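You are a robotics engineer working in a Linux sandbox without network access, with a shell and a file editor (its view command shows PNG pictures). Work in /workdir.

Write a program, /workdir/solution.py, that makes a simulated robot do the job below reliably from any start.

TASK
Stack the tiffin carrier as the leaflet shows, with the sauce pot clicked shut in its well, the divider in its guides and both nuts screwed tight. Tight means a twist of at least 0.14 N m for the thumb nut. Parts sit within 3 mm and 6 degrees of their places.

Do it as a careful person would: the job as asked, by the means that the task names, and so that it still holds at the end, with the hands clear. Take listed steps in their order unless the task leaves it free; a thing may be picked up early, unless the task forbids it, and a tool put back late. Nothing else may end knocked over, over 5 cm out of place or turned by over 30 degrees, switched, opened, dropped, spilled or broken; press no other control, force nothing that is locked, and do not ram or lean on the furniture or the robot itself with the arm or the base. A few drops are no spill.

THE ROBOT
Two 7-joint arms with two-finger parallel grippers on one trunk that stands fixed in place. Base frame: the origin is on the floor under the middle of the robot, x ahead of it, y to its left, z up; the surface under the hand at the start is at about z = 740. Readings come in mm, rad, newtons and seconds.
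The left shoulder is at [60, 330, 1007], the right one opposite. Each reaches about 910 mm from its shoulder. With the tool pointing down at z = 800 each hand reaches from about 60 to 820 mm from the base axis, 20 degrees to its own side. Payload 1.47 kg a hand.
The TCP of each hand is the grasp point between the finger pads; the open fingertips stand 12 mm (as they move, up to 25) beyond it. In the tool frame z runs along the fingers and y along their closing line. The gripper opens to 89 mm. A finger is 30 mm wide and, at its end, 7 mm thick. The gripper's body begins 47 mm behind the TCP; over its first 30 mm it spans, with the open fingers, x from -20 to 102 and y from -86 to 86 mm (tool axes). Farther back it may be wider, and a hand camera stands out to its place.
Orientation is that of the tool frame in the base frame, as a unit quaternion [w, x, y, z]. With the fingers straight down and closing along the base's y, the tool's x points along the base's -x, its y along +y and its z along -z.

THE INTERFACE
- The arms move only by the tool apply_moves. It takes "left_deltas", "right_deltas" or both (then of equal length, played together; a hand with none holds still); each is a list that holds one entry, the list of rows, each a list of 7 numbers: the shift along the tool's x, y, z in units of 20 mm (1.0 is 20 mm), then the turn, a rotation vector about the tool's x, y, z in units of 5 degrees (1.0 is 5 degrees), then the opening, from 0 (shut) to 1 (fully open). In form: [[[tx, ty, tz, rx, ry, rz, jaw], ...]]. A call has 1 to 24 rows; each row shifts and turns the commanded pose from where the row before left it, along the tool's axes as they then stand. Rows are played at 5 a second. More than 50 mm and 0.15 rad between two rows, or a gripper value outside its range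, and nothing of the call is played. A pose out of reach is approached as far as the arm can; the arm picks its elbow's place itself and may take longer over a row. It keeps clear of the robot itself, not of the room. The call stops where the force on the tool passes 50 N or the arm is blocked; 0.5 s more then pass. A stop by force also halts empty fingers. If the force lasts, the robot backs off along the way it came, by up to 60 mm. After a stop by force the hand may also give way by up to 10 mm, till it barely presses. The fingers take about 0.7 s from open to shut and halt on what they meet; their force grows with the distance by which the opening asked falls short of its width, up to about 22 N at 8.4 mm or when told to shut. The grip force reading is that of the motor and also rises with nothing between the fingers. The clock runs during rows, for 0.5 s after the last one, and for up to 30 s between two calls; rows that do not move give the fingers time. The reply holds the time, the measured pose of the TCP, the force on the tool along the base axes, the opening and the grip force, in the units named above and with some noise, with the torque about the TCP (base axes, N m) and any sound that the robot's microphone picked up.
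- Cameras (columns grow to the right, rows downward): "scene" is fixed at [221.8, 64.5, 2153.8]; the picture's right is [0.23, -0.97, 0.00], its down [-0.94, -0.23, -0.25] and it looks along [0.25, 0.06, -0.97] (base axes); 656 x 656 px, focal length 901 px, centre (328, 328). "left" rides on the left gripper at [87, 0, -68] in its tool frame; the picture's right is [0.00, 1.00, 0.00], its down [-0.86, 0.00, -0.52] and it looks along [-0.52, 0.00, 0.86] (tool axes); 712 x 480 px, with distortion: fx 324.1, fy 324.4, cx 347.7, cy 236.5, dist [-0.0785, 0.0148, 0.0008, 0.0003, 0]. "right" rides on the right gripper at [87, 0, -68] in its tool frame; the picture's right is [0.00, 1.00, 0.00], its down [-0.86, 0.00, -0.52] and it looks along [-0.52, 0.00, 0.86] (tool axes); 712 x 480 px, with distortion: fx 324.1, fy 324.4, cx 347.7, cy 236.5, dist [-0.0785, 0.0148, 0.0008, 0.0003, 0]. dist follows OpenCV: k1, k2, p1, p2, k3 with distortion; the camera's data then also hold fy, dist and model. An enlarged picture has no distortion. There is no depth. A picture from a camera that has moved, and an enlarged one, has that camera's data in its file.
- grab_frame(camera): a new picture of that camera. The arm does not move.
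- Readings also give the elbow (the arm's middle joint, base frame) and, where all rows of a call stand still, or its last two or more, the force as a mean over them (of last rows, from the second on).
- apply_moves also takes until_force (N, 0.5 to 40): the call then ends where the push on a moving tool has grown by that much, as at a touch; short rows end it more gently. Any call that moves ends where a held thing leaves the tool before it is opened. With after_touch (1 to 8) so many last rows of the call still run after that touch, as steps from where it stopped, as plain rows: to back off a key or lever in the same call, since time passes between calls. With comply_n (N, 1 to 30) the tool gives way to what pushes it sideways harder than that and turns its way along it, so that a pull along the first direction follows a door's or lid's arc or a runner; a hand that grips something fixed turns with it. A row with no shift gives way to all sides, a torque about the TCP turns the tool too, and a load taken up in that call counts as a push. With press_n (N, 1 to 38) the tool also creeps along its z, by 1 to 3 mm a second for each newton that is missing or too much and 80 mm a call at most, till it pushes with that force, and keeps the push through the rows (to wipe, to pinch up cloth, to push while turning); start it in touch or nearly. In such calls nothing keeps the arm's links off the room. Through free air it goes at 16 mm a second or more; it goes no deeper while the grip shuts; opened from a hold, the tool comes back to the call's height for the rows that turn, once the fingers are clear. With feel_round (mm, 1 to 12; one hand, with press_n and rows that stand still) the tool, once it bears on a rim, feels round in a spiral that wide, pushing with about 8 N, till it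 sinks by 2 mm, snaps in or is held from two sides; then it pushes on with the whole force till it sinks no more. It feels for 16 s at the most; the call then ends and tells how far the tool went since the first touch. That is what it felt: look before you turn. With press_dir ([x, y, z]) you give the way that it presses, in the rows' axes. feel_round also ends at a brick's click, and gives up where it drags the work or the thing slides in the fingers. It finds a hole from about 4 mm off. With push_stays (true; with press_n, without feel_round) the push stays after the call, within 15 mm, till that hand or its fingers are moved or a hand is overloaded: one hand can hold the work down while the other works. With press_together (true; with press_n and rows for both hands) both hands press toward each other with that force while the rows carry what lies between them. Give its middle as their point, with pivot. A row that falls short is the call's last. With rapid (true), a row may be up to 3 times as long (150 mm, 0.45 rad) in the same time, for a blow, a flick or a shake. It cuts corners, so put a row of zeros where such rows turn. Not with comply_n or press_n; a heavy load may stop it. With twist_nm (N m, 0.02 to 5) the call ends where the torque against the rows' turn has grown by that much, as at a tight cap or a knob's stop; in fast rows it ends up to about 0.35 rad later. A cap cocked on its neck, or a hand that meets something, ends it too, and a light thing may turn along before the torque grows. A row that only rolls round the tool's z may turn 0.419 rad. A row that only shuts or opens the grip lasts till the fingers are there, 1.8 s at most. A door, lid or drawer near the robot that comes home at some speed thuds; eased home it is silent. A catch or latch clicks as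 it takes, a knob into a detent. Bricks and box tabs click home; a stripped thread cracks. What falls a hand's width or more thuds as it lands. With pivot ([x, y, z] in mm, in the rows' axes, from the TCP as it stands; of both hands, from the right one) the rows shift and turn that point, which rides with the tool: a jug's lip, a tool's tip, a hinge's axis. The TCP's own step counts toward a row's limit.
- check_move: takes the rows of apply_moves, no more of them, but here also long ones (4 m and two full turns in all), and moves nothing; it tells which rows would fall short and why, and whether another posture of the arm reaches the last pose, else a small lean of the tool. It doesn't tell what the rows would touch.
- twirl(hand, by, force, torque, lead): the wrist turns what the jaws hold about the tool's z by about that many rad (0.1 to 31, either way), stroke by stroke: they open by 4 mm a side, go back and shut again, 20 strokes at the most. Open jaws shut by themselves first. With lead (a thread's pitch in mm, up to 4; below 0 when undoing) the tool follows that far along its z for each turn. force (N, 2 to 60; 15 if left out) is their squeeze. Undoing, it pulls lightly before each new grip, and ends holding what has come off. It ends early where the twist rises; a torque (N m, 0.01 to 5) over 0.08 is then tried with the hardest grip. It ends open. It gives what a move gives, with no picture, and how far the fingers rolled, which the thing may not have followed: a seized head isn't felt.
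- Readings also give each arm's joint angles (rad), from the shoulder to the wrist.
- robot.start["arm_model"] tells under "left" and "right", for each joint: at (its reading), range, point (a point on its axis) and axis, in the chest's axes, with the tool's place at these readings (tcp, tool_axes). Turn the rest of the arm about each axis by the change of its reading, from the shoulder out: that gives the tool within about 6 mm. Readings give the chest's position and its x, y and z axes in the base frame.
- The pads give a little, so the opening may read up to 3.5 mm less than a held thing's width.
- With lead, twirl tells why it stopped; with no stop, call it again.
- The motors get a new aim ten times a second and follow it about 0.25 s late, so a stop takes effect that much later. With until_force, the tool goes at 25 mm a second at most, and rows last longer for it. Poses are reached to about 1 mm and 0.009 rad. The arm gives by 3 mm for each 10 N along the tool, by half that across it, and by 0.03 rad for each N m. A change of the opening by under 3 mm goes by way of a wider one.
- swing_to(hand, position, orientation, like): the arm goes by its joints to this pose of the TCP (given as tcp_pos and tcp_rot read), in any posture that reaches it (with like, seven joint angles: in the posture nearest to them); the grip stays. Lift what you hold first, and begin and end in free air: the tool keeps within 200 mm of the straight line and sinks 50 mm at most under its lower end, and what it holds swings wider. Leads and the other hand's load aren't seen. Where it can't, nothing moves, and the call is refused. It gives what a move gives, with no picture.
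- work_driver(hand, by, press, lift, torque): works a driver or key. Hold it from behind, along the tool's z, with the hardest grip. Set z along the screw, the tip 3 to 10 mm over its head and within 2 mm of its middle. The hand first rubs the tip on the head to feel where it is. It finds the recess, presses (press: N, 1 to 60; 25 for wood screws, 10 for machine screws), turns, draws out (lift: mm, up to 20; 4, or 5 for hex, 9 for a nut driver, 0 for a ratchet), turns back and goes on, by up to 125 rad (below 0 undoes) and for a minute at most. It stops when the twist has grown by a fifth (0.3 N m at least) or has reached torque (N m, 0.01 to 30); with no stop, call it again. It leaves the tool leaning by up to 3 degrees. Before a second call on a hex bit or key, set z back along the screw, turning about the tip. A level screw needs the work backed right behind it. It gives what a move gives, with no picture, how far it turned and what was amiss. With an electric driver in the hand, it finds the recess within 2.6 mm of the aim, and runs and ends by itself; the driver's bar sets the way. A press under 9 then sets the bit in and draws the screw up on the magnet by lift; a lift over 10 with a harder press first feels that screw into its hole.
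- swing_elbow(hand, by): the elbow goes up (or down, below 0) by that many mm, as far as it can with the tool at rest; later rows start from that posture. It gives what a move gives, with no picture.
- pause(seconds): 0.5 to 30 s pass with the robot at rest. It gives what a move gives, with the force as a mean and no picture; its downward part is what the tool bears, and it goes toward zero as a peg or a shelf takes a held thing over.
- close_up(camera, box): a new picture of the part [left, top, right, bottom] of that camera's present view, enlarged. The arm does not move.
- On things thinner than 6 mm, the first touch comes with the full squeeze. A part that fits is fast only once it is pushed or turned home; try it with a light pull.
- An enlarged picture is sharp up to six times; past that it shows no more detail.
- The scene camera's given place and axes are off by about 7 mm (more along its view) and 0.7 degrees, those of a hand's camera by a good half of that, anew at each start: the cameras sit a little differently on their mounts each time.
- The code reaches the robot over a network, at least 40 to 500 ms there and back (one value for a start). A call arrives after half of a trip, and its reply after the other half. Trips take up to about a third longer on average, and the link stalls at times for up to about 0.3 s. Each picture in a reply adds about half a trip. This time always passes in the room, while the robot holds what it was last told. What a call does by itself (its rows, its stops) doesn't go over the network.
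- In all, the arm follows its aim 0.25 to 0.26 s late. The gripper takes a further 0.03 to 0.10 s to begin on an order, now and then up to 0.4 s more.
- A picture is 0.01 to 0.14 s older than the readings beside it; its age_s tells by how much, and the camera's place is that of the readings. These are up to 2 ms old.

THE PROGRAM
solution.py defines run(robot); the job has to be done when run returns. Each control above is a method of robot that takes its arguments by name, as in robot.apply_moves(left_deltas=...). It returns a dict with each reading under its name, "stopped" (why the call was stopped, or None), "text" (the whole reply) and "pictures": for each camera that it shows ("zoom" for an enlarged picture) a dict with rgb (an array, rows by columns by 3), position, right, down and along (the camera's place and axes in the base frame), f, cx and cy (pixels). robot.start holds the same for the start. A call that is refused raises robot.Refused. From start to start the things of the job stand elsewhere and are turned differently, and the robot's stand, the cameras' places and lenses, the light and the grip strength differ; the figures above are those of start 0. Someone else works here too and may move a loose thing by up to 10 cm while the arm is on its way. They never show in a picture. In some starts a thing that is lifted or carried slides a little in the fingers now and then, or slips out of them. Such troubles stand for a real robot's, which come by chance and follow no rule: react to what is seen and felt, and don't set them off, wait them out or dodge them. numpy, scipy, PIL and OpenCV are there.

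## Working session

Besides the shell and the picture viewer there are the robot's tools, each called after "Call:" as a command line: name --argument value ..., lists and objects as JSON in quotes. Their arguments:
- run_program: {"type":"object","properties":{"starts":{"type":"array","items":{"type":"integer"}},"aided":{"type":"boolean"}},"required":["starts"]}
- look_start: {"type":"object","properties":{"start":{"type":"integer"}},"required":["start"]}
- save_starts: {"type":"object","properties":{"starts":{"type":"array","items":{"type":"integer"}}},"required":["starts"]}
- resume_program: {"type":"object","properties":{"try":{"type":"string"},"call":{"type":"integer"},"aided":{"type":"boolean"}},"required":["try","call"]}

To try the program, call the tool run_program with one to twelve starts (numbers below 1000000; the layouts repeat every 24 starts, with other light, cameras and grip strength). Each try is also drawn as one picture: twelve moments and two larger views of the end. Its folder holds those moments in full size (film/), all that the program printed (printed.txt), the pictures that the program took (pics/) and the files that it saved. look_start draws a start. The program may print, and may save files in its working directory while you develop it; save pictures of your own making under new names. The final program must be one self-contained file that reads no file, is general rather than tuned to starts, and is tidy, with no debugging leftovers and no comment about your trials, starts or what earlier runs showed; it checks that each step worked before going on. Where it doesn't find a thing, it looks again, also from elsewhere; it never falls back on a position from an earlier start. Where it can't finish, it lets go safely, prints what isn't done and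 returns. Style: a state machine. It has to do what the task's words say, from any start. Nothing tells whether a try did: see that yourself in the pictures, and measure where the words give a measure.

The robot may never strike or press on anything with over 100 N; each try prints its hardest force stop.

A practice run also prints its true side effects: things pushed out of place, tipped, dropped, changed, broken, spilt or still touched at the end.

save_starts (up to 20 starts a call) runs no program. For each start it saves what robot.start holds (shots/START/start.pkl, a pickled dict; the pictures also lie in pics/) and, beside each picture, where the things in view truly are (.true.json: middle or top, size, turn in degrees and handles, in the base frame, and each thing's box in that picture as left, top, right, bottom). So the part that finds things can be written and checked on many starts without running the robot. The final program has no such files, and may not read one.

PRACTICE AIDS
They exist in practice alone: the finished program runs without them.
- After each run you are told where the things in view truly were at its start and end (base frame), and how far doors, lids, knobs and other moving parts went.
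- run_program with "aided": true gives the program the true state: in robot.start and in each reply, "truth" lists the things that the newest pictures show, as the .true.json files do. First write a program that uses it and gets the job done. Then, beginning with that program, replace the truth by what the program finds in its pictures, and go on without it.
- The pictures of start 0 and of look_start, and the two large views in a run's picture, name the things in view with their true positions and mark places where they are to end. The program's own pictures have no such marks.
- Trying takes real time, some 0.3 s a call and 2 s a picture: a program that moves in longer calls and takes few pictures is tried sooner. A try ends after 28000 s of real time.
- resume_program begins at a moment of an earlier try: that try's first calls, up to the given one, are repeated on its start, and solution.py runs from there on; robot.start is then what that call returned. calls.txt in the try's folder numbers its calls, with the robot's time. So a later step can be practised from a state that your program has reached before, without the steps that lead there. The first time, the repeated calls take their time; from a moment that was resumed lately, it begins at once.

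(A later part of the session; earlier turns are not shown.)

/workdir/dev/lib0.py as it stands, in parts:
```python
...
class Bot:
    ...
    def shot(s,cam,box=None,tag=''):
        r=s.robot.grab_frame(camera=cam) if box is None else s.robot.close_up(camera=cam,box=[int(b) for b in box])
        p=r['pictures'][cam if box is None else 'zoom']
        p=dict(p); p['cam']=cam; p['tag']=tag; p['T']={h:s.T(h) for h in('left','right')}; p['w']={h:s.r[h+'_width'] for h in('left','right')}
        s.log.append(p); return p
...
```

```bash
mkdir -p /workdir/src; cd /workdir; cat > src/a_base.py <<'E'
"""Stack the tiffin carrier in the leaflet's order and screw its two nuts tight.

Lengths are in mm and angles in rad. A pose is a 4 x 4 matrix. A part's own frame has its origin
in the middle of its underside, z up, and x along its ears or its length.
"""
import itertools
from dataclasses import dataclass, field
from enum import Enum, auto

import cv2
import numpy as np
from scipy import ndimage
from scipy.spatial.transform import Rotation

TABLE_Z = 740.0
WORK_X = (280.0, 1000.0)
WORK_Y = (-380.0, 620.0)
X_AXIS, Y_AXIS, Z_AXIS = np.eye(3)
DEG = np.pi / 180


class Trouble(Exception):
    """A step did not go as it should; the message says what was seen or felt."""


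# ------------------------------------------------------------------------------------ geometry

def unit(v):
    return v / np.maximum(np.linalg.norm(v, axis=-1, keepdims=True), 1e-12)


def wrap(angle, period=2 * np.pi):
    return (angle + period / 2) % period - period / 2


def turn(rotvec):
    return cv2.Rodrigues(np.asarray(rotvec, float))[0]


def rotvec_of(rotation):
    return Rotation.from_matrix(rotation[:3, :3]).as_rotvec()


def pose(position=(0, 0, 0), rotation=None):
    matrix = np.eye(4)
    matrix[:3, 3] = position
    if rotation is not None:
        matrix[:3, :3] = rotation
    return matrix


def level_pose(position, yaw=0.0):
    return pose(position, turn(Z_AXIS * yaw))


def inverse(matrix):
    return pose(-matrix[:3, :3].T @ matrix[:3, 3], matrix[:3, :3].T)


def moved(matrix, points):
    return np.asarray(points) @ matrix[:3, :3].T + matrix[:3, 3]


def shifted(matrix, shift):
    return pose(matrix[:3, 3] + shift, matrix[:3, :3])


def raised(matrix, height):
    return shifted(matrix, Z_AXIS * height)


def yaw_of(matrix):
    return np.arctan2(matrix[1, 0], matrix[0, 0])


def tilt_of(matrix):
    return np.arccos(np.clip(matrix[2, 2], -1, 1))


def between(start, end, share):
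    rotation = start[:3, :3] @ turn(share * rotvec_of(inverse(start) @ end))
    return pose(start[:3, 3] + share * (end[:3, 3] - start[:3, 3]), rotation)


def ring(radius, z, count=24, first=0.0, last=2 * np.pi):
    angles = first + (np.arange(count) + 0.5) / count * (last - first)
    return np.stack([radius * np.cos(angles), radius * np.sin(angles), np.full(count, float(z))], 1)


def tool_down(heading, lean=0.0, towards=0.0):
    """Fingers down, camera side at `heading`, the tips leaning out by `lean` at azimuth `towards`."""
    axis = np.array([np.sin(towards), -np.cos(towards), 0.0])
    return turn(axis * lean) @ turn(Z_AXIS * heading) @ np.diag([1.0, -1.0, -1.0])


def tip_reach(opening):
    """How far the fingertips stand beyond the TCP; they swing on 55 mm links."""
    return np.sqrt(55.0 ** 2 - (opening / 2 - 8.6) ** 2) - 29.7

E
cat > src/b_parts.py <<'E'

# --------------------------------------------------------------------------------------- parts

POST_X, POST_RADIUS, POST_TOP = 69.0, 3.0, 184.0
PLATE_TOP = 6.0
TIN_HEIGHT, TIN_INSIDE, TIN_OUTSIDE, EAR_TOP = 45.0, 54.0, 56.3, 40.0
TIN_PITCH, TIN_FLOOR = 42.0, 4.0
HOLE_RADIUS = 4.25
BAR_TOP = 3.5


@dataclass
class Edge:
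    """Points on a visible edge, its direction, the way off the part, and the part's colour there."""
    points: np.ndarray
    along: np.ndarray
    outward: np.ndarray
    colour: str


def arc(radius, z, colour, count=40, span=(0.0, 2 * np.pi), x=0.0, hollow=False):
    points = ring(radius, z, count, *span)
    outward = unit(points * [1, 1, 0])
    return Edge(points + X_AXIS * x, np.cross(Z_AXIS, outward), -outward if hollow else outward, colour)


def segment(start, end, outward, colour, count=8):
    start, end = np.array(start, float), np.array(end, float)
    points = start + (np.arange(count)[:, None] + 0.5) / count * (end - start)
    return Edge(points, np.tile(unit(end - start), (count, 1)),
                np.tile(np.array(outward, float), (count, 1)), colour)


def facing(eye, radius, x=0.0):
    """The span of angles of an upright cylinder's side that the eye sees."""
    middle = np.arctan2(eye[1], eye[0] - x)
    half = np.arccos(min(1.0, radius / max(np.hypot(eye[0] - x, eye[1]), 1e-6)))
    return middle - half, middle + half


def flanks(eye, radius, bottom, top, colour, count, x=0.0):
    sides = [np.array([np.cos(a), np.sin(a), 0.0]) for a in facing(eye, radius, x)]
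    return [segment(side * radius + [x, 0, bottom], side * radius + [x, 0, top], side, colour, count)
            for side in sides]


def cylinder(eye, radius, bottom, top, colour):
    first, last = facing(eye, radius)
    edges = [arc(radius, top, colour, 36, (last, first + 2 * np.pi))]
    if last - first > 0.3:
        edges.append(arc(radius, bottom, colour, 24, (first, last)))
    if np.hypot(eye[0], eye[1]) > 0.4 * eye[2] + radius:
        edges += flanks(eye, radius, bottom, top, colour, 4)
    return edges


def lug(side, start, end, half_width, z, holed=True):
    """A flat steel end that reaches along x, with the post's hole in it."""
    edges = [segment([side * end, 1 - half_width, z], [side * end, half_width - 1, z],
                     X_AXIS * side, 'steel')]
    edges += [segment([side * start, y * half_width, z], [side * (end - 1), y * half_width, z],
                      Y_AXIS * y, 'steel') for y in (-1, 1)]
    if holed:
        edges.append(arc(HOLE_RADIUS, z, 'steel', 18, x=side * POST_X, hollow=True))
    return edges


def post_edges(eye, lowest):
    edges = []
    for x in (-POST_X, POST_X):
        first, last = facing(eye, POST_RADIUS, x)
        edges += flanks(eye, POST_RADIUS, lowest, POST_TOP - 4, 'any', 24, x)
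    return edges


def frame_edges(eye):
    edges = [arc(60, PLATE_TOP, 'steel', 30, (a + 0.3, a + np.pi - 0.3)) for a in (0, np.pi)]
    for side in (-1, 1):
        edges += lug(side, 62, 81, 12.5, PLATE_TOP + 0.5, holed=False)
    return edges + post_edges(eye, 30)


def tin_edges(eye):
    edges = [arc(TIN_INSIDE, TIN_HEIGHT, 'cream', 80)]
    for side in (-1, 1):
        edges += lug(side, 61, 80, 11, EAR_TOP)
    return edges


def pot_edges(eye):
    return cylinder(eye, 18, 0, 25, 'orange') + [arc(16, 25, 'any', 30)]


def stopper_edges(eye):
    return cylinder(eye, 18, 6.3, 14.1, 'blue') + [arc(17.5, 14.6, 'any', 14, facing(eye, 24))]


def nut_edges(eye):
    return cylinder(eye, 12.5, 7, 17, 'gold') + [arc(3.35, 17, 'any', 14),
                                                 arc(12.5, 17, 'any', 14, facing(eye, 18))]


def lid_edges(eye):
    first, last = facing(eye, 56)
    return cylinder(eye, 16.8, 6, 23.7, 'navy') + [arc(56, 6, 'cream', 70)]


def handle_edges(eye):
    edges = []
    for side in (-1, 1):
        edges += lug(side, 42, 81, 12, BAR_TOP)
        z = 41.5 if side * eye[1] < 9 else 29.5
        edges.append(segment([-28, side * 9, z], [28, side * 9, z], Y_AXIS * side, 'wood', 10))
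    return edges


def divider_edges(eye):
    """The outline of a plate; its lower edge, which stands in a slot, is left out."""
    edges = []
    for side in (-1, 1):
        if side * eye[1] < 1.5:
            edges.append(segment([-47, side * 1.5, 34], [47, side * 1.5, 34], Y_AXIS * side, 'red', 24))
        else:
            edges += [segment([end * 37, side * 1.5, 0], [end * 47, side * 1.5, 0], -Z_AXIS, 'red', 4)
                      for end in (-1, 1)]
        if side * eye[0] < 49:
            edges.append(segment([side * 49, -1, 33.5], [side * 49, 1, 33.5], X_AXIS * side, 'red', 4))
        else:
            edges.append(segment([side * 49, -1, 0.5], [side * 49, 1, 0.5], X_AXIS * side, 'red', 4))
        for face in (-1, 1):
            end_seen, face_seen = side * eye[0] > 49, face * eye[1] > 1.5
            if end_seen != face_seen:
                edges.append(segment([side * 49, face * 1.5, 3], [side * 49, face * 1.5, 31],
                                     Y_AXIS * face if end_seen else X_AXIS * side, 'red'))
    return edges


@dataclass(frozen=True)
class Kind:
    """What is known of a part: its look, and its bulk as upright cylinders (x, radius, top)."""
    name: str
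    colour: str
    edges: object
    bulk: tuple
    round: bool = False

    @property
    def radius(self):
        return max(abs(x) + radius for x, radius, _ in self.bulk)

    @property
    def height(self):
        return max(top for _, _, top in self.bulk)


TIN_BULK = ((0, 57, 45), (-POST_X, 15, 40), (POST_X, 15, 40))
FRAME = Kind('frame', 'steel', frame_edges, ((0, 60, 6), (-POST_X, 16, 7), (POST_X, 16, 7),
                                             (-POST_X, 3, POST_TOP), (POST_X, 3, POST_TOP)))
GREEN_TIN = Kind('green tin', 'green', tin_edges, TIN_BULK)
YELLOW_TIN = Kind('yellow tin', 'gold', tin_edges, TIN_BULK)
PINK_TIN = Kind('pink tin', 'pink', tin_edges, TIN_BULK)
POT = Kind('sauce pot', 'orange', pot_edges, ((0, 18, 25),), True)
STOPPER = Kind('stopper', 'blue', stopper_edges, ((0, 18, 15),), True)
DIVIDER = Kind('divider', 'red', divider_edges, tuple((x, 6, 34) for x in range(-44, 45, 11)))
LID = Kind('lid', 'navy', lid_edges, ((0, 56, 6), (0, 17, 24)), True)
HANDLE = Kind('handle', 'wood', handle_edges,
              tuple((x, 14, 43 if abs(x) < 30 else 4) for x in range(-69, 70, 23)))
NUT = Kind('nut', 'gold', nut_edges, ((0, 12.5, 17),), True)
TINS = (GREEN_TIN, YELLOW_TIN, PINK_TIN)

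E
cat > src/c_vision.py <<'E'

# -------------------------------------------------------------------------------------- vision

# Colours as (hue, hue tolerance, least and most saturation) in log(R/G), log(B/G) from neutral.
COLOURS = {
    'table': (-53, 22, 0.125, 0.28), 'steel': (0, 360, -1, 0.105), 'cream': (0, 360, -1, 0.125),
    'wood': (-42, 11, 0.36, 0.72), 'orange': (-54, 11, 0.76, 9), 'gold': (-79, 12, 0.55, 9),
    'red': (-10, 13, 0.62, 9), 'pink': (4, 20, 0.27, 0.66), 'green': (-146, 20, 0.27, 9),
    'blue': (134, 22, 0.42, 9), 'navy': (128, 28, 0.16, 0.42),
}
TABLE_TINT = np.array([0.115, -0.155])


def log_tint(rgb):
    logs = np.log(rgb + 4.0)
    return np.stack([logs[..., 0] - logs[..., 1], logs[..., 2] - logs[..., 1]], -1)


class View:
    """A picture, with the place of its camera and of the fingers that may hide things in it."""

    def __init__(self, shot, camera, scale=1.0, neutral=(0.0, 0.0), tool=None, opening=0.0):
        self.rgb = cv2.GaussianBlur(np.asarray(shot['rgb'], np.float32), (0, 0), 0.9)
        self.size = np.array(self.rgb.shape[1::-1])
        self.camera, self.scale, self.neutral = camera, scale, np.array(neutral)
        self.focal = np.array([shot['f'], shot.get('fy', shot['f'])])
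        self.centre = np.array([shot['cx'], shot['cy']]) - 0.5
        self.dist = np.array(shot['dist'], float) if 'dist' in shot else np.zeros(5)
        self.tool, self.opening = tool, opening

    @property
    def eye(self):
        return self.camera[:3, 3]

    def depth(self, points):
        return (points - self.eye) @ self.camera[:3, 2]

    def project(self, points):
        local = (points - self.eye) @ self.camera[:3, :3]
        flat = local[..., :2] / np.maximum(local[..., 2:], 1e-3)
        r2 = np.minimum((flat ** 2).sum(-1, keepdims=True), 4.0)
        return self.centre + self.focal * self.scale * flat * (1 + self.dist[0] * r2 + self.dist[1] * r2 ** 2)

    def inside(self, pixels, margin=0):
        return ((pixels >= margin) & (pixels <= self.size - 1 - margin)).all(-1)

    def hidden(self, points):
        """Which points lie behind this camera's own fingers or gripper body."""
        hidden = np.zeros(points.shape[:-1], bool)
        if self.tool is None:
            return hidden
        eye, ends = (moved(inverse(self.tool), p) for p in (self.eye, points))
        half, tip = self.opening / 2, tip_reach(self.opening)
        boxes = [([-22, -52, -150], [22, 52, -45])]
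        for near, far, back, front in ((0.7, 14, 40, -1), (0.7, 36, 75, 38)):
            boxes += [([-17, half + near, tip - back], [17, half + far, tip - front]),
                      ([-17, -half - far, tip - back], [17, -half - near, tip - front])]
        rays = ends - eye
        rays[np.abs(rays) < 1e-6] = 1e-6
        for low, high in boxes:
            a, b = (low - eye) / rays, (high - eye) / rays
            enter, leave = np.minimum(a, b).max(-1), np.maximum(a, b).min(-1)
            hidden |= (enter < leave) & (enter < 1) & (leave > 0)
        return hidden

    def shows(self, points, margin=2):
        return self.inside(self.project(points), margin) & ~self.hidden(points)

    def sample(self, pixels):
        grid = pixels.astype(np.float32).reshape(len(pixels), -1, 2)
        colours = cv2.remap(self.rgb, grid, None, cv2.INTER_LINEAR, borderMode=cv2.BORDER_REPLICATE)
        return colours.reshape(pixels.shape[:-1] + (3,))

    def likeness(self, rgb, colour):
        """How much each of these pixels has the named colour, from 0 to 1."""
        hue, tolerance, least, most = COLOURS[colour]
        tint = log_tint(rgb) - self.neutral
        strength = np.hypot(tint[..., 0], tint[..., 1])
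        off = np.abs(wrap(np.arctan2(tint[..., 1], tint[..., 0]) / DEG - hue, 360))
        margins = [(tolerance - off) / 6, (strength - least) / 0.05, (most - strength) / 0.05]
        return np.clip(0.5 + np.minimum.reduce(margins), 0, 1)

    def share(self, points, colour):
        """The share of these points that have the colour; nan if too few of them show."""
        seen = self.shows(points)
        if seen.sum() < max(3, 0.25 * len(points)):
            return np.nan
        return float(self.likeness(self.sample(self.project(points[seen])), colour).mean())


class Plan:
    """A view redrawn as seen from straight above, true to scale at one height."""

    def __init__(self, view, z, cell=1.5):
        self.view, self.z, self.cell = view, z, cell
        xs, ys = np.arange(*WORK_X, cell), np.arange(*WORK_Y, cell)
        points = np.stack([*np.meshgrid(xs, ys, indexing='ij'), np.full((len(xs), len(ys)), z)], -1)
        pixels = view.project(points)
        seen = view.inside(pixels)
        rows, columns = np.flatnonzero(seen.any(1)), np.flatnonzero(seen.any(0))
        crop = np.s_[rows[0]:rows[-1] + 1, columns[0]:columns[-1] + 1] if len(rows) else np.s_[:2, :2]
        self.points = points[crop]
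        self.seen = seen[crop] & ~view.hidden(self.points)
        self.rgb = view.sample(pixels[crop])

    def likeness(self, colour):
        return self.view.likeness(self.rgb, colour).astype(np.float32) * self.seen

    def blobs(self, colour):
        """Each patch of the colour that lies wholly in view, as (middle, yaw, length, width, area)."""
        labels, count = ndimage.label(self.likeness(colour) > 0.5, np.ones((3, 3)))
        rim = ~ndimage.binary_erosion(self.seen)
        for number, box in enumerate(ndimage.find_objects(labels), 1):
            patch = labels[box] == number
            if patch.sum() * self.cell ** 2 < 80 or (patch & rim[box]).sum() * self.cell > 12:
                continue
            middle, (length, width), angle = cv2.minAreaRect(self.points[box][patch][:, :2].astype(np.float32))
            if width > length:
                length, width, angle = width, length, angle + 90
            yield (np.array([*middle, self.z]), angle * DEG, length + self.cell, width + self.cell,
                   patch.sum() * self.cell ** 2)

    def discs(self, radius):
        """The middles of uncoloured discs of this radius, the clearest first."""
        steps = np.arange(-round((radius + 10) / self.cell), round((radius + 10) / self.cell) + 1)
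        distance = np.hypot(*np.meshgrid(steps, steps)) * self.cell
        plain, seen = self.likeness('cream'), self.seen.astype(np.float32)
        shares = []
        for low, high in ((radius - 22, radius - 2), (radius + 2, radius + 9)):
            band = ((distance > low) & (distance < high)).astype(np.float32)
            total, count = (cv2.filter2D(a, -1, band, borderType=cv2.BORDER_CONSTANT) for a in (plain, seen))
            shares.append(np.where(count > 0.7 * band.sum(), total / np.maximum(count, 1), np.nan))
        score = np.nan_to_num(shares[0] - shares[1])
        peaks = (score > 0.45) & (score == ndimage.maximum_filter(score, int(60 / self.cell)))
        return self.points[peaks][np.argsort(-score[peaks])]


def ear_yaw(view, middle):
    """The direction of the two steel ears round this point, and how plainly they show."""
    patch = np.array([[x, y, 0.0] for x in (-77, -74, -63, 63, 74, 77) for y in (-8, -4, 4, 8)])
    beside = np.array([[x, y, 0.0] for x in (-76, -68, 68, 76) for y in (-18, 18)])
    yaws = np.arange(0, np.pi, 2 * DEG)
    scores = np.array([[view.share(moved(level_pose(middle, yaw), marks), 'cream')
                        for marks in (patch, beside)] for yaw in yaws])
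    scores = ndimage.uniform_filter1d(np.nan_to_num(scores[:, 0] - 0.7 * scores[:, 1]), 3, mode='wrap')
    return yaws[scores.argmax()], scores.max()


def tin_colour(view, place):
    """Which tin this is, by the colour of its outside; None if too little of that shows."""
    first, last = facing(moved(inverse(place), view.eye), TIN_OUTSIDE)
    wall = moved(place, np.vstack([ring(TIN_OUTSIDE, z, 30, first, last) for z in (10, 20, 30)]))
    shares = np.nan_to_num([view.share(wall, kind.colour) for kind in TINS])
    return TINS[shares.argmax()] if shares.max() > 0.15 else None


def is_bare_plate(view, middle):
    points = middle + np.vstack([ring(radius, 0, 24) for radius in (10, 20, 30, 40, 47, 53)])
    seen = view.shows(points)
    rgb = view.sample(view.project(points[seen])) if seen.any() else np.ones((1, 3))
    blue = np.median(log_tint(rgb)[:, 1]) - view.neutral[1]
    low, high = np.percentile(np.log(rgb[:, 1] + 4), [10, 90])
    return blue > -0.035 and high - low < 0.4


def spot(view, kind, base=TABLE_Z):
    """Rough poses of all parts of this kind that stand at height `base` in the view."""
    found = []
    if kind is FRAME:
        for middle in Plan(view, base + PLATE_TOP).discs(60):
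            yaw, score = ear_yaw(view, middle)
            if score > 0.25 and is_bare_plate(view, middle):
                found.append(level_pose([*middle[:2], base], yaw))
    elif kind in TINS:
        for middle in Plan(view, base + TIN_HEIGHT).discs(TIN_INSIDE):
            yaw, score = ear_yaw(view, middle - Z_AXIS * (TIN_HEIGHT - EAR_TOP))
            place = level_pose([*middle[:2], base], yaw)
            colour = tin_colour(view, place)
            if score > 0.25 and (colour is kind or colour is None and not is_bare_plate(view, middle)):
                found.append(place)
    else:
        z, lengths, widths, filled = BLOB_SHAPES[kind]
        for middle, yaw, length, width, area in Plan(view, base + z).blobs(kind.colour):
            place = level_pose([*middle[:2], base + (HOLDER_FLOOR if kind is DIVIDER else 0)], yaw)
            if (lengths[0] < length < lengths[1] and widths[0] < width < widths[1]
                    and area > filled * length * width and surroundings_fit(view, kind, place)):
                found.append(place)
    return found


# For parts found by their colour: its height, the range of length and width, and the filled share.
BLOB_SHAPES = {
    POT: (12.5, (30, 70), (27, 46), 0.5), STOPPER: (10, (30, 50), (28, 44), 0.6),
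    NUT: (12, (20, 42), (19, 33), 0.6), LID: (15, (27, 58), (24, 42), 0.5),
    HANDLE: (35, (50, 80), (10, 38), 0.55), DIVIDER: (18, (75, 150), (1.5, 55), 0.3),
}
HOLDER_FLOOR = 4.0


def surroundings_fit(view, kind, place):
    if kind is LID:
        return view.share(moved(place, ring(42, 6)), 'cream') > 0.6
    if kind is HANDLE:
        bar = [[side * x, y, BAR_TOP] for side in (-1, 1) for x in (50, 55, 60) for y in (-5, 0, 5)]
        return view.share(moved(place, bar), 'cream') > 0.3
    around = moved(place, ring(kind.radius + 12, kind.height / 2))
    return view.share(around, kind.colour) < 0.2 and view.share(around, 'table') > 0.3


class Trace:
    """The edge strength that a view shows across each edge point of a model at a guessed pose."""
    STEP = 0.5

    def __init__(self, view, edges, place, reach):
        groups = edges(moved(inverse(place), view.eye))
        points = moved(place, np.vstack([g.points for g in groups]))
        along, outward = (np.vstack([getattr(g, key) for g in groups]) @ place[:3, :3].T
                          for key in ('along', 'outward'))
        colours = np.concatenate([[g.colour] * len(g.points) for g in groups])
        pixels = view.project(points)
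        normals = unit(view.project(points + 0.05 * along) - pixels) @ np.array([[0, 1], [-1, 0]])
        normals *= np.sign(((view.project(points + 0.05 * outward) - pixels) * normals).sum(1))[:, None]
        keep = view.shows(points, 6)
        self.view, self.points, self.pixels, self.normals = view, points[keep], pixels[keep], normals[keep]
        self.per_mm = view.focal[0] / np.maximum(view.depth(self.points), 20)
        self.half = int((reach * self.per_mm.max(initial=1) + 4) / self.STEP)
        self.offsets = np.arange(-self.half, self.half + 1) * self.STEP
        self.strength = np.zeros((0, len(self.offsets)))
        if keep.any():
            self.strength = self._strength(colours[keep])

    def _strength(self, colours):
        lines = self.pixels[:, None] + self.offsets[None, :, None] * self.normals[:, None]
        rgb = self.view.sample(lines)
        slope = np.linalg.norm(ndimage.gaussian_filter1d(rgb, 1.5, axis=1, order=1), axis=2) / self.STEP
        strength = slope / (0.02 * rgb.mean(2) + 1.0)
        for colour in set(colours) - {'any'}:
            rows = colours == colour
            like = self.view.likeness(ndimage.uniform_filter1d(rgb[rows], 3, axis=1), colour)
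            weight = (0.25 + 0.75 * np.roll(like, 6, 1)) * (1 - 0.6 * np.roll(like, -6, 1))
            strength[rows] *= ndimage.gaussian_filter1d(weight, 4, axis=1)
        self.slope = slope
        return strength * self.view.inside(lines, 2)

    def gain(self, twists, origin):
        """Pixels that each point moves across its edge for a unit of each twist about `origin`."""
        speeds = twists[:, None, :3] + np.cross(twists[:, None, 3:], self.points - origin)
        shift = self.view.project(self.points + 1e-3 * speeds) - self.pixels
        return (shift * self.normals).sum(-1).T / 1e-3

    def support(self, shifts, slack):
        """How well the edges show if the points move by each column of `shifts`."""
        width = max(1, int(slack * np.median(self.per_mm) / self.STEP))
        soft = self.strength / (self.strength + 1.5)
        soft = ndimage.uniform_filter1d(ndimage.maximum_filter1d(soft, width, axis=1), width, axis=1)
        index = np.clip(np.rint(shifts / self.STEP).astype(int) + self.half, 0, 2 * self.half)
        return np.take_along_axis(soft, index, 1).sum(0)

    def nearest(self, reach):
        """The offset of the likeliest edge near each point, and whether there is one."""
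        spread = np.maximum(reach * self.per_mm, 2.0)[:, None]
        peaks = (self.slope >= np.roll(self.slope, 1, 1)) & (self.slope >= np.roll(self.slope, -1, 1))
        score = peaks * np.sqrt(self.strength) * np.exp(-(self.offsets / spread) ** 2)
        best = np.clip(score.argmax(1), 1, 2 * self.half - 1)
        left, middle, right = (np.take_along_axis(self.slope, best[:, None] + k, 1)[:, 0] for k in (-1, 0, 1))
        fine = np.clip(0.5 * (left - right) / np.minimum(left - 2 * middle + right, -1e-6), -1, 1)
        return self.offsets[best] + fine * self.STEP, score.max(1) > 0.4


def freedom(axes, shift=(0, 0, 0), rotation=(0, 0, 0)):
    """Twists along and about the given axes, each as large as the pose may be off that way."""
    twists = [np.r_[axes[:3, k] * size, 0, 0, 0] for k, size in enumerate(shift) if size]
    return np.array(twists + [np.r_[0, 0, 0, axes[:3, k] * size] for k, size in enumerate(rotation) if size])


def twisted(place, twist, origin):
    spin = turn(twist[3:])
    return pose(origin + twist[:3] + spin @ (place[:3, 3] - origin), spin @ place[:3, :3])


def search(views, edges, place, twists, origin, reach):
    """The pose on a grid over the given twists at which the model's edges show best."""
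    steps = np.linspace(-1, 1, 41 if len(twists) < 3 else 21)
    grid = np.array(list(itertools.product(steps, repeat=len(twists))))
    support = -0.5 * (grid ** 2).sum(1)
    for view in views:
        trace = Trace(view, edges, place, 1.8 * reach)
        if len(trace.points):
            support += trace.support(trace.gain(twists, origin) @ grid.T, reach * (steps[1] - steps[0]))
    return twisted(place, grid[support.argmax()] @ twists, origin)


def edge_rows(trace, reach):
    """Each point's offset from its edge in pixels, and the weight that it deserves."""
    offsets, found = trace.nearest(reach)
    sigma = np.maximum(0.5, 0.3 * reach * trace.per_mm)
    return offsets, found / (sigma * (1 + (offsets / sigma) ** 2 / 4))


def fit(views, edges, guess, loose, fine=None, origin=None):
    """Fit a model to the views: a search over the twists `loose`, then least squares over `fine`.

    Returns the pose and the share of the model's visible edges that the pictures bear out.
    """
    origin = guess[:3, 3] if origin is None else origin
    fine = loose if fine is None else fine
    reach = np.linalg.norm(loose[:, :3], axis=1).max()
    place = search(views, edges, guess, loose, origin, reach)
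    place = search(views, edges, place, 0.3 * loose, origin, 0.3 * reach)
    total, agree = np.zeros(len(fine)), []
    for reach in (1.2, 0.8, 0.6, 0.4, 0.4):
        rows, wanted, agree = [np.eye(len(fine))], [-total], []
        for trace in (Trace(view, edges, place, 2 * reach) for view in views):
            if len(trace.points):
                offsets, weights = edge_rows(trace, reach)
                rows.append(trace.gain(fine, origin) * weights[:, None])
                wanted.append(offsets * weights)
                agree += list((weights > 0) & (np.abs(offsets) < np.maximum(1.2, 0.35 * trace.per_mm)))
        step = np.linalg.lstsq(np.vstack(rows), np.concatenate(wanted), rcond=None)[0]
        total += step
        place = twisted(place, step @ fine, origin)
    return place, np.sum(agree) / max(len(agree), 30)


def on_table(kind, slack=6.0):
    """The ways in which a rough pose of a part that stands level may be off."""
    return freedom(np.eye(3), (slack, slack, 0), (0, 0, 0 if kind.round else slack / kind.radius))

E
cat > dev/tdet.py <<'E'
import sys,pickle,json,time
src=''.join(open(f'/workdir/src/{n}.py').read() for n in('a_base','b_parts','c_vision')); exec(src)
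NAMES={'tiffin frame':FRAME,'green tiffin tin':GREEN_TIN,'yellow tiffin tin':YELLOW_TIN,'pink tiffin tin':PINK_TIN,'divider':DIVIDER,'sauce pot':POT,'sauce pot stopper':STOPPER,'tiffin lid':LID,'tiffin handle':HANDLE,'thumb nut':NUT}
def given(p): return pose(p['position'],np.array([p['right'],p['down'],p['along']]).T)
def neutral_of(view):
    plan=Plan(view,TABLE_Z,8); t=log_tint(plan.rgb[plan.seen]); t=t[(t[:,0]>0.08)&(t[:,0]<0.5)&(t[:,1]<-0.08)&(t[:,1]>-0.5)]
    m=np.median(t,0); m=np.median(t[np.linalg.norm(t-m,axis=1)<0.06],0); return m-TABLE_TINT
def truth(s):
    th={}
    for c in('scene','left','right'):
        for t in json.load(open(f'/workdir/shots/{s}/pics/000_{c}.true.json'))['things']:
            if t['name'] in NAMES: th[(t['name'],tuple(t['centre']))]=t
    return list(th.values())
if __name__=='__main__':
  for s in range(24):
    d=pickle.load(open(f'shots/{s}/start.pkl','rb')); th=truth(s); out=[]
    for c in('scene','left','right'):
        p=d['pictures'][c]; tool=None
        if c!='scene': q=d[c+'_tcp_rot']; tool=pose(d[c+'_tcp_pos'],Rotation.from_quat(q[1:]+q[:1]).as_matrix())
        v=View(p,given(p),tool=tool,opening=89); v.neutral=neutral_of(v)
        for n,k in NAMES.items():
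            f=spot(v,k); ts=[t for t in th if t['name']==n]
            for t in ts:
                m=[P for P in f if np.linalg.norm(P[:2,3]-t['centre'][:2])<35]
                vis=v.shows(np.array(t['centre'][:2]+[755.])+ring(k.radius,0)).all()
                if not m and vis: out.append(f'{c[0]}:miss {k.name}')
                for P in m:
                    e=wrap(yaw_of(P)/DEG-t['yaw'],180)
                    if not k.round and abs(e)>5: out.append(f'{c[0]}:yaw {k.name} {e:.0f}')
            for P in f:
                if not any(np.linalg.norm(P[:2,3]-t['centre'][:2])<35 for t in ts): out.append(f'{c[0]}:FALSE {k.name} {P[:2,3].round()}')
    print(s,'; '.join(out))
E
time python3 dev/tdet.py
```

```text
0 s:FALSE frame [ 610. -104.]; s:miss green tin; s:miss pink tin; l:miss yellow tin; l:FALSE yellow tin [426. 400.]; l:FALSE pink tin [426. 400.]; r:yaw divider -11
1 s:miss green tin; s:miss pink tin; s:miss sauce pot; l:FALSE yellow tin [424. 367.]; l:FALSE pink tin [424. 367.]; l:miss sauce pot
2 s:FALSE green tin [373. -12.]; s:FALSE yellow tin [373. -12.]; s:miss lid; l:FALSE yellow tin [530. 368.]; l:FALSE pink tin [530. 368.]; r:FALSE green tin [384. -20.]; r:FALSE yellow tin [384. -20.]; r:miss nut
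3 s:miss pink tin; s:miss nut; l:FALSE green tin [ 828. -336.]; l:miss yellow tin; l:FALSE yellow tin [ 828. -336.]; l:FALSE pink tin [ 828. -336.]; l:miss divider; r:FALSE green tin [ 427. -108.]; r:FALSE yellow tin [ 427. -108.]
4 s:FALSE green tin [518. -16.]; s:FALSE yellow tin [518. -16.]; s:miss divider; l:FALSE yellow tin [396. 433.]; l:FALSE pink tin [396. 433.]; r:miss stopper
5 l:FALSE yellow tin [397. 334.]; l:FALSE pink tin [397. 334.]; r:miss nut
6 s:miss divider; s:miss sauce pot; l:miss sauce pot; r:FALSE green tin [678. -71.]; r:FALSE yellow tin [678. -71.]; r:FALSE pink tin [678. -71.]
7 s:miss frame; s:FALSE green tin [614. 244.]; s:FALSE yellow tin [614. 244.]; s:FALSE yellow tin [508. 466.]; s:FALSE pink tin [614. 244.]; s:FALSE pink tin [508. 466.]; s:miss divider; s:miss sauce pot; s:miss lid; s:miss nut; l:miss divider; r:FALSE green tin [445. -53.]; r:FALSE yellow tin [445. -53.]
8 s:FALSE frame [712. 312.]; s:miss green tin; s:miss pink tin
9 s:miss divider; l:miss divider; l:miss stopper; l:FALSE nut [722. 459.]
10 
11 s:miss pink tin; l:FALSE green tin [ 854. -346.]; l:FALSE yellow tin [ 854. -346.]; l:FALSE pink tin [ 854. -346.]; l:miss divider
12 s:miss pink tin; l:FALSE green tin [ 844. -340.]; l:FALSE yellow tin [ 844. -340.]; l:FALSE pink tin [ 844. -340.]; l:miss divider; r:FALSE green tin [680. -70.]; r:FALSE yellow tin [680. -70.]; r:FALSE pink tin [680. -70.]
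13 s:FALSE green tin [372.  31.]; s:FALSE yellow tin [372.  31.]; s:miss divider; r:miss nut
14 s:FALSE frame [ 445. -335.]; s:miss green tin; s:miss divider; r:miss sauce pot
15 l:miss yellow tin; r:FALSE green tin [433.   1.]; r:FALSE yellow tin [433.   1.]
16 s:FALSE yellow tin [548. 362.]; s:FALSE pink tin [548. 362.]; l:FALSE green tin [ 828. -322.]; l:FALSE yellow tin [ 828. -322.]; l:FALSE pink tin [ 828. -322.]; l:yaw divider 17; r:yaw frame 6; r:FALSE green tin [454. -62.]; r:FALSE yellow tin [454. -62.]
17 s:FALSE green tin [ 352. -150.]; s:FALSE yellow tin [ 352. -150.]; s:FALSE pink tin [ 352. -150.]; l:FALSE green tin [ 838. -341.]; l:FALSE yellow tin [ 838. -341.]; l:FALSE pink tin [ 838. -341.]; r:yaw yellow tin -10
18 s:miss pink tin
19 s:miss sauce pot; s:miss stopper; l:FALSE yellow tin [403. 380.]; l:FALSE pink tin [403. 380.]; l:miss sauce pot; r:miss nut
20 s:FALSE green tin [751. 366.]; s:FALSE yellow tin [517. 415.]; s:FALSE pink tin [517. 415.]; s:FALSE pink tin [751. 366.]; s:miss nut; l:miss divider; r:FALSE green tin [734. -54.]; r:FALSE yellow tin [734. -54.]; r:FALSE pink tin [734. -54.]
21 s:FALSE green tin [ 889. -346.]; s:FALSE yellow tin [564. 397.]; s:FALSE yellow tin [ 889. -346.]; s:FALSE pink tin [564. 397.]; s:FALSE pink tin [ 889. -346.]; l:FALSE green tin [700.   2.]; l:miss yellow tin; l:FALSE yellow tin [700.   2.]; l:FALSE pink tin [700.   2.]; r:yaw divider -9
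22 s:FALSE green tin [624. -52.]; s:FALSE yellow tin [624. -52.]; s:FALSE pink tin [624. -52.]; s:miss sauce pot; l:FALSE yellow tin [536. 364.]; l:FALSE pink tin [536. 364.]; l:miss sauce pot; r:FALSE green tin [ 420. -119.]; r:FALSE yellow tin [ 420. -119.]; r:miss sauce pot
23 s:miss green tin; r:FALSE green tin [680. -44.]; r:FALSE yellow tin [680. -44.]; r:FALSE pink tin [680. -44.]
real	5m12.581s
user	4m56.342s
sys	0m18.704s
```

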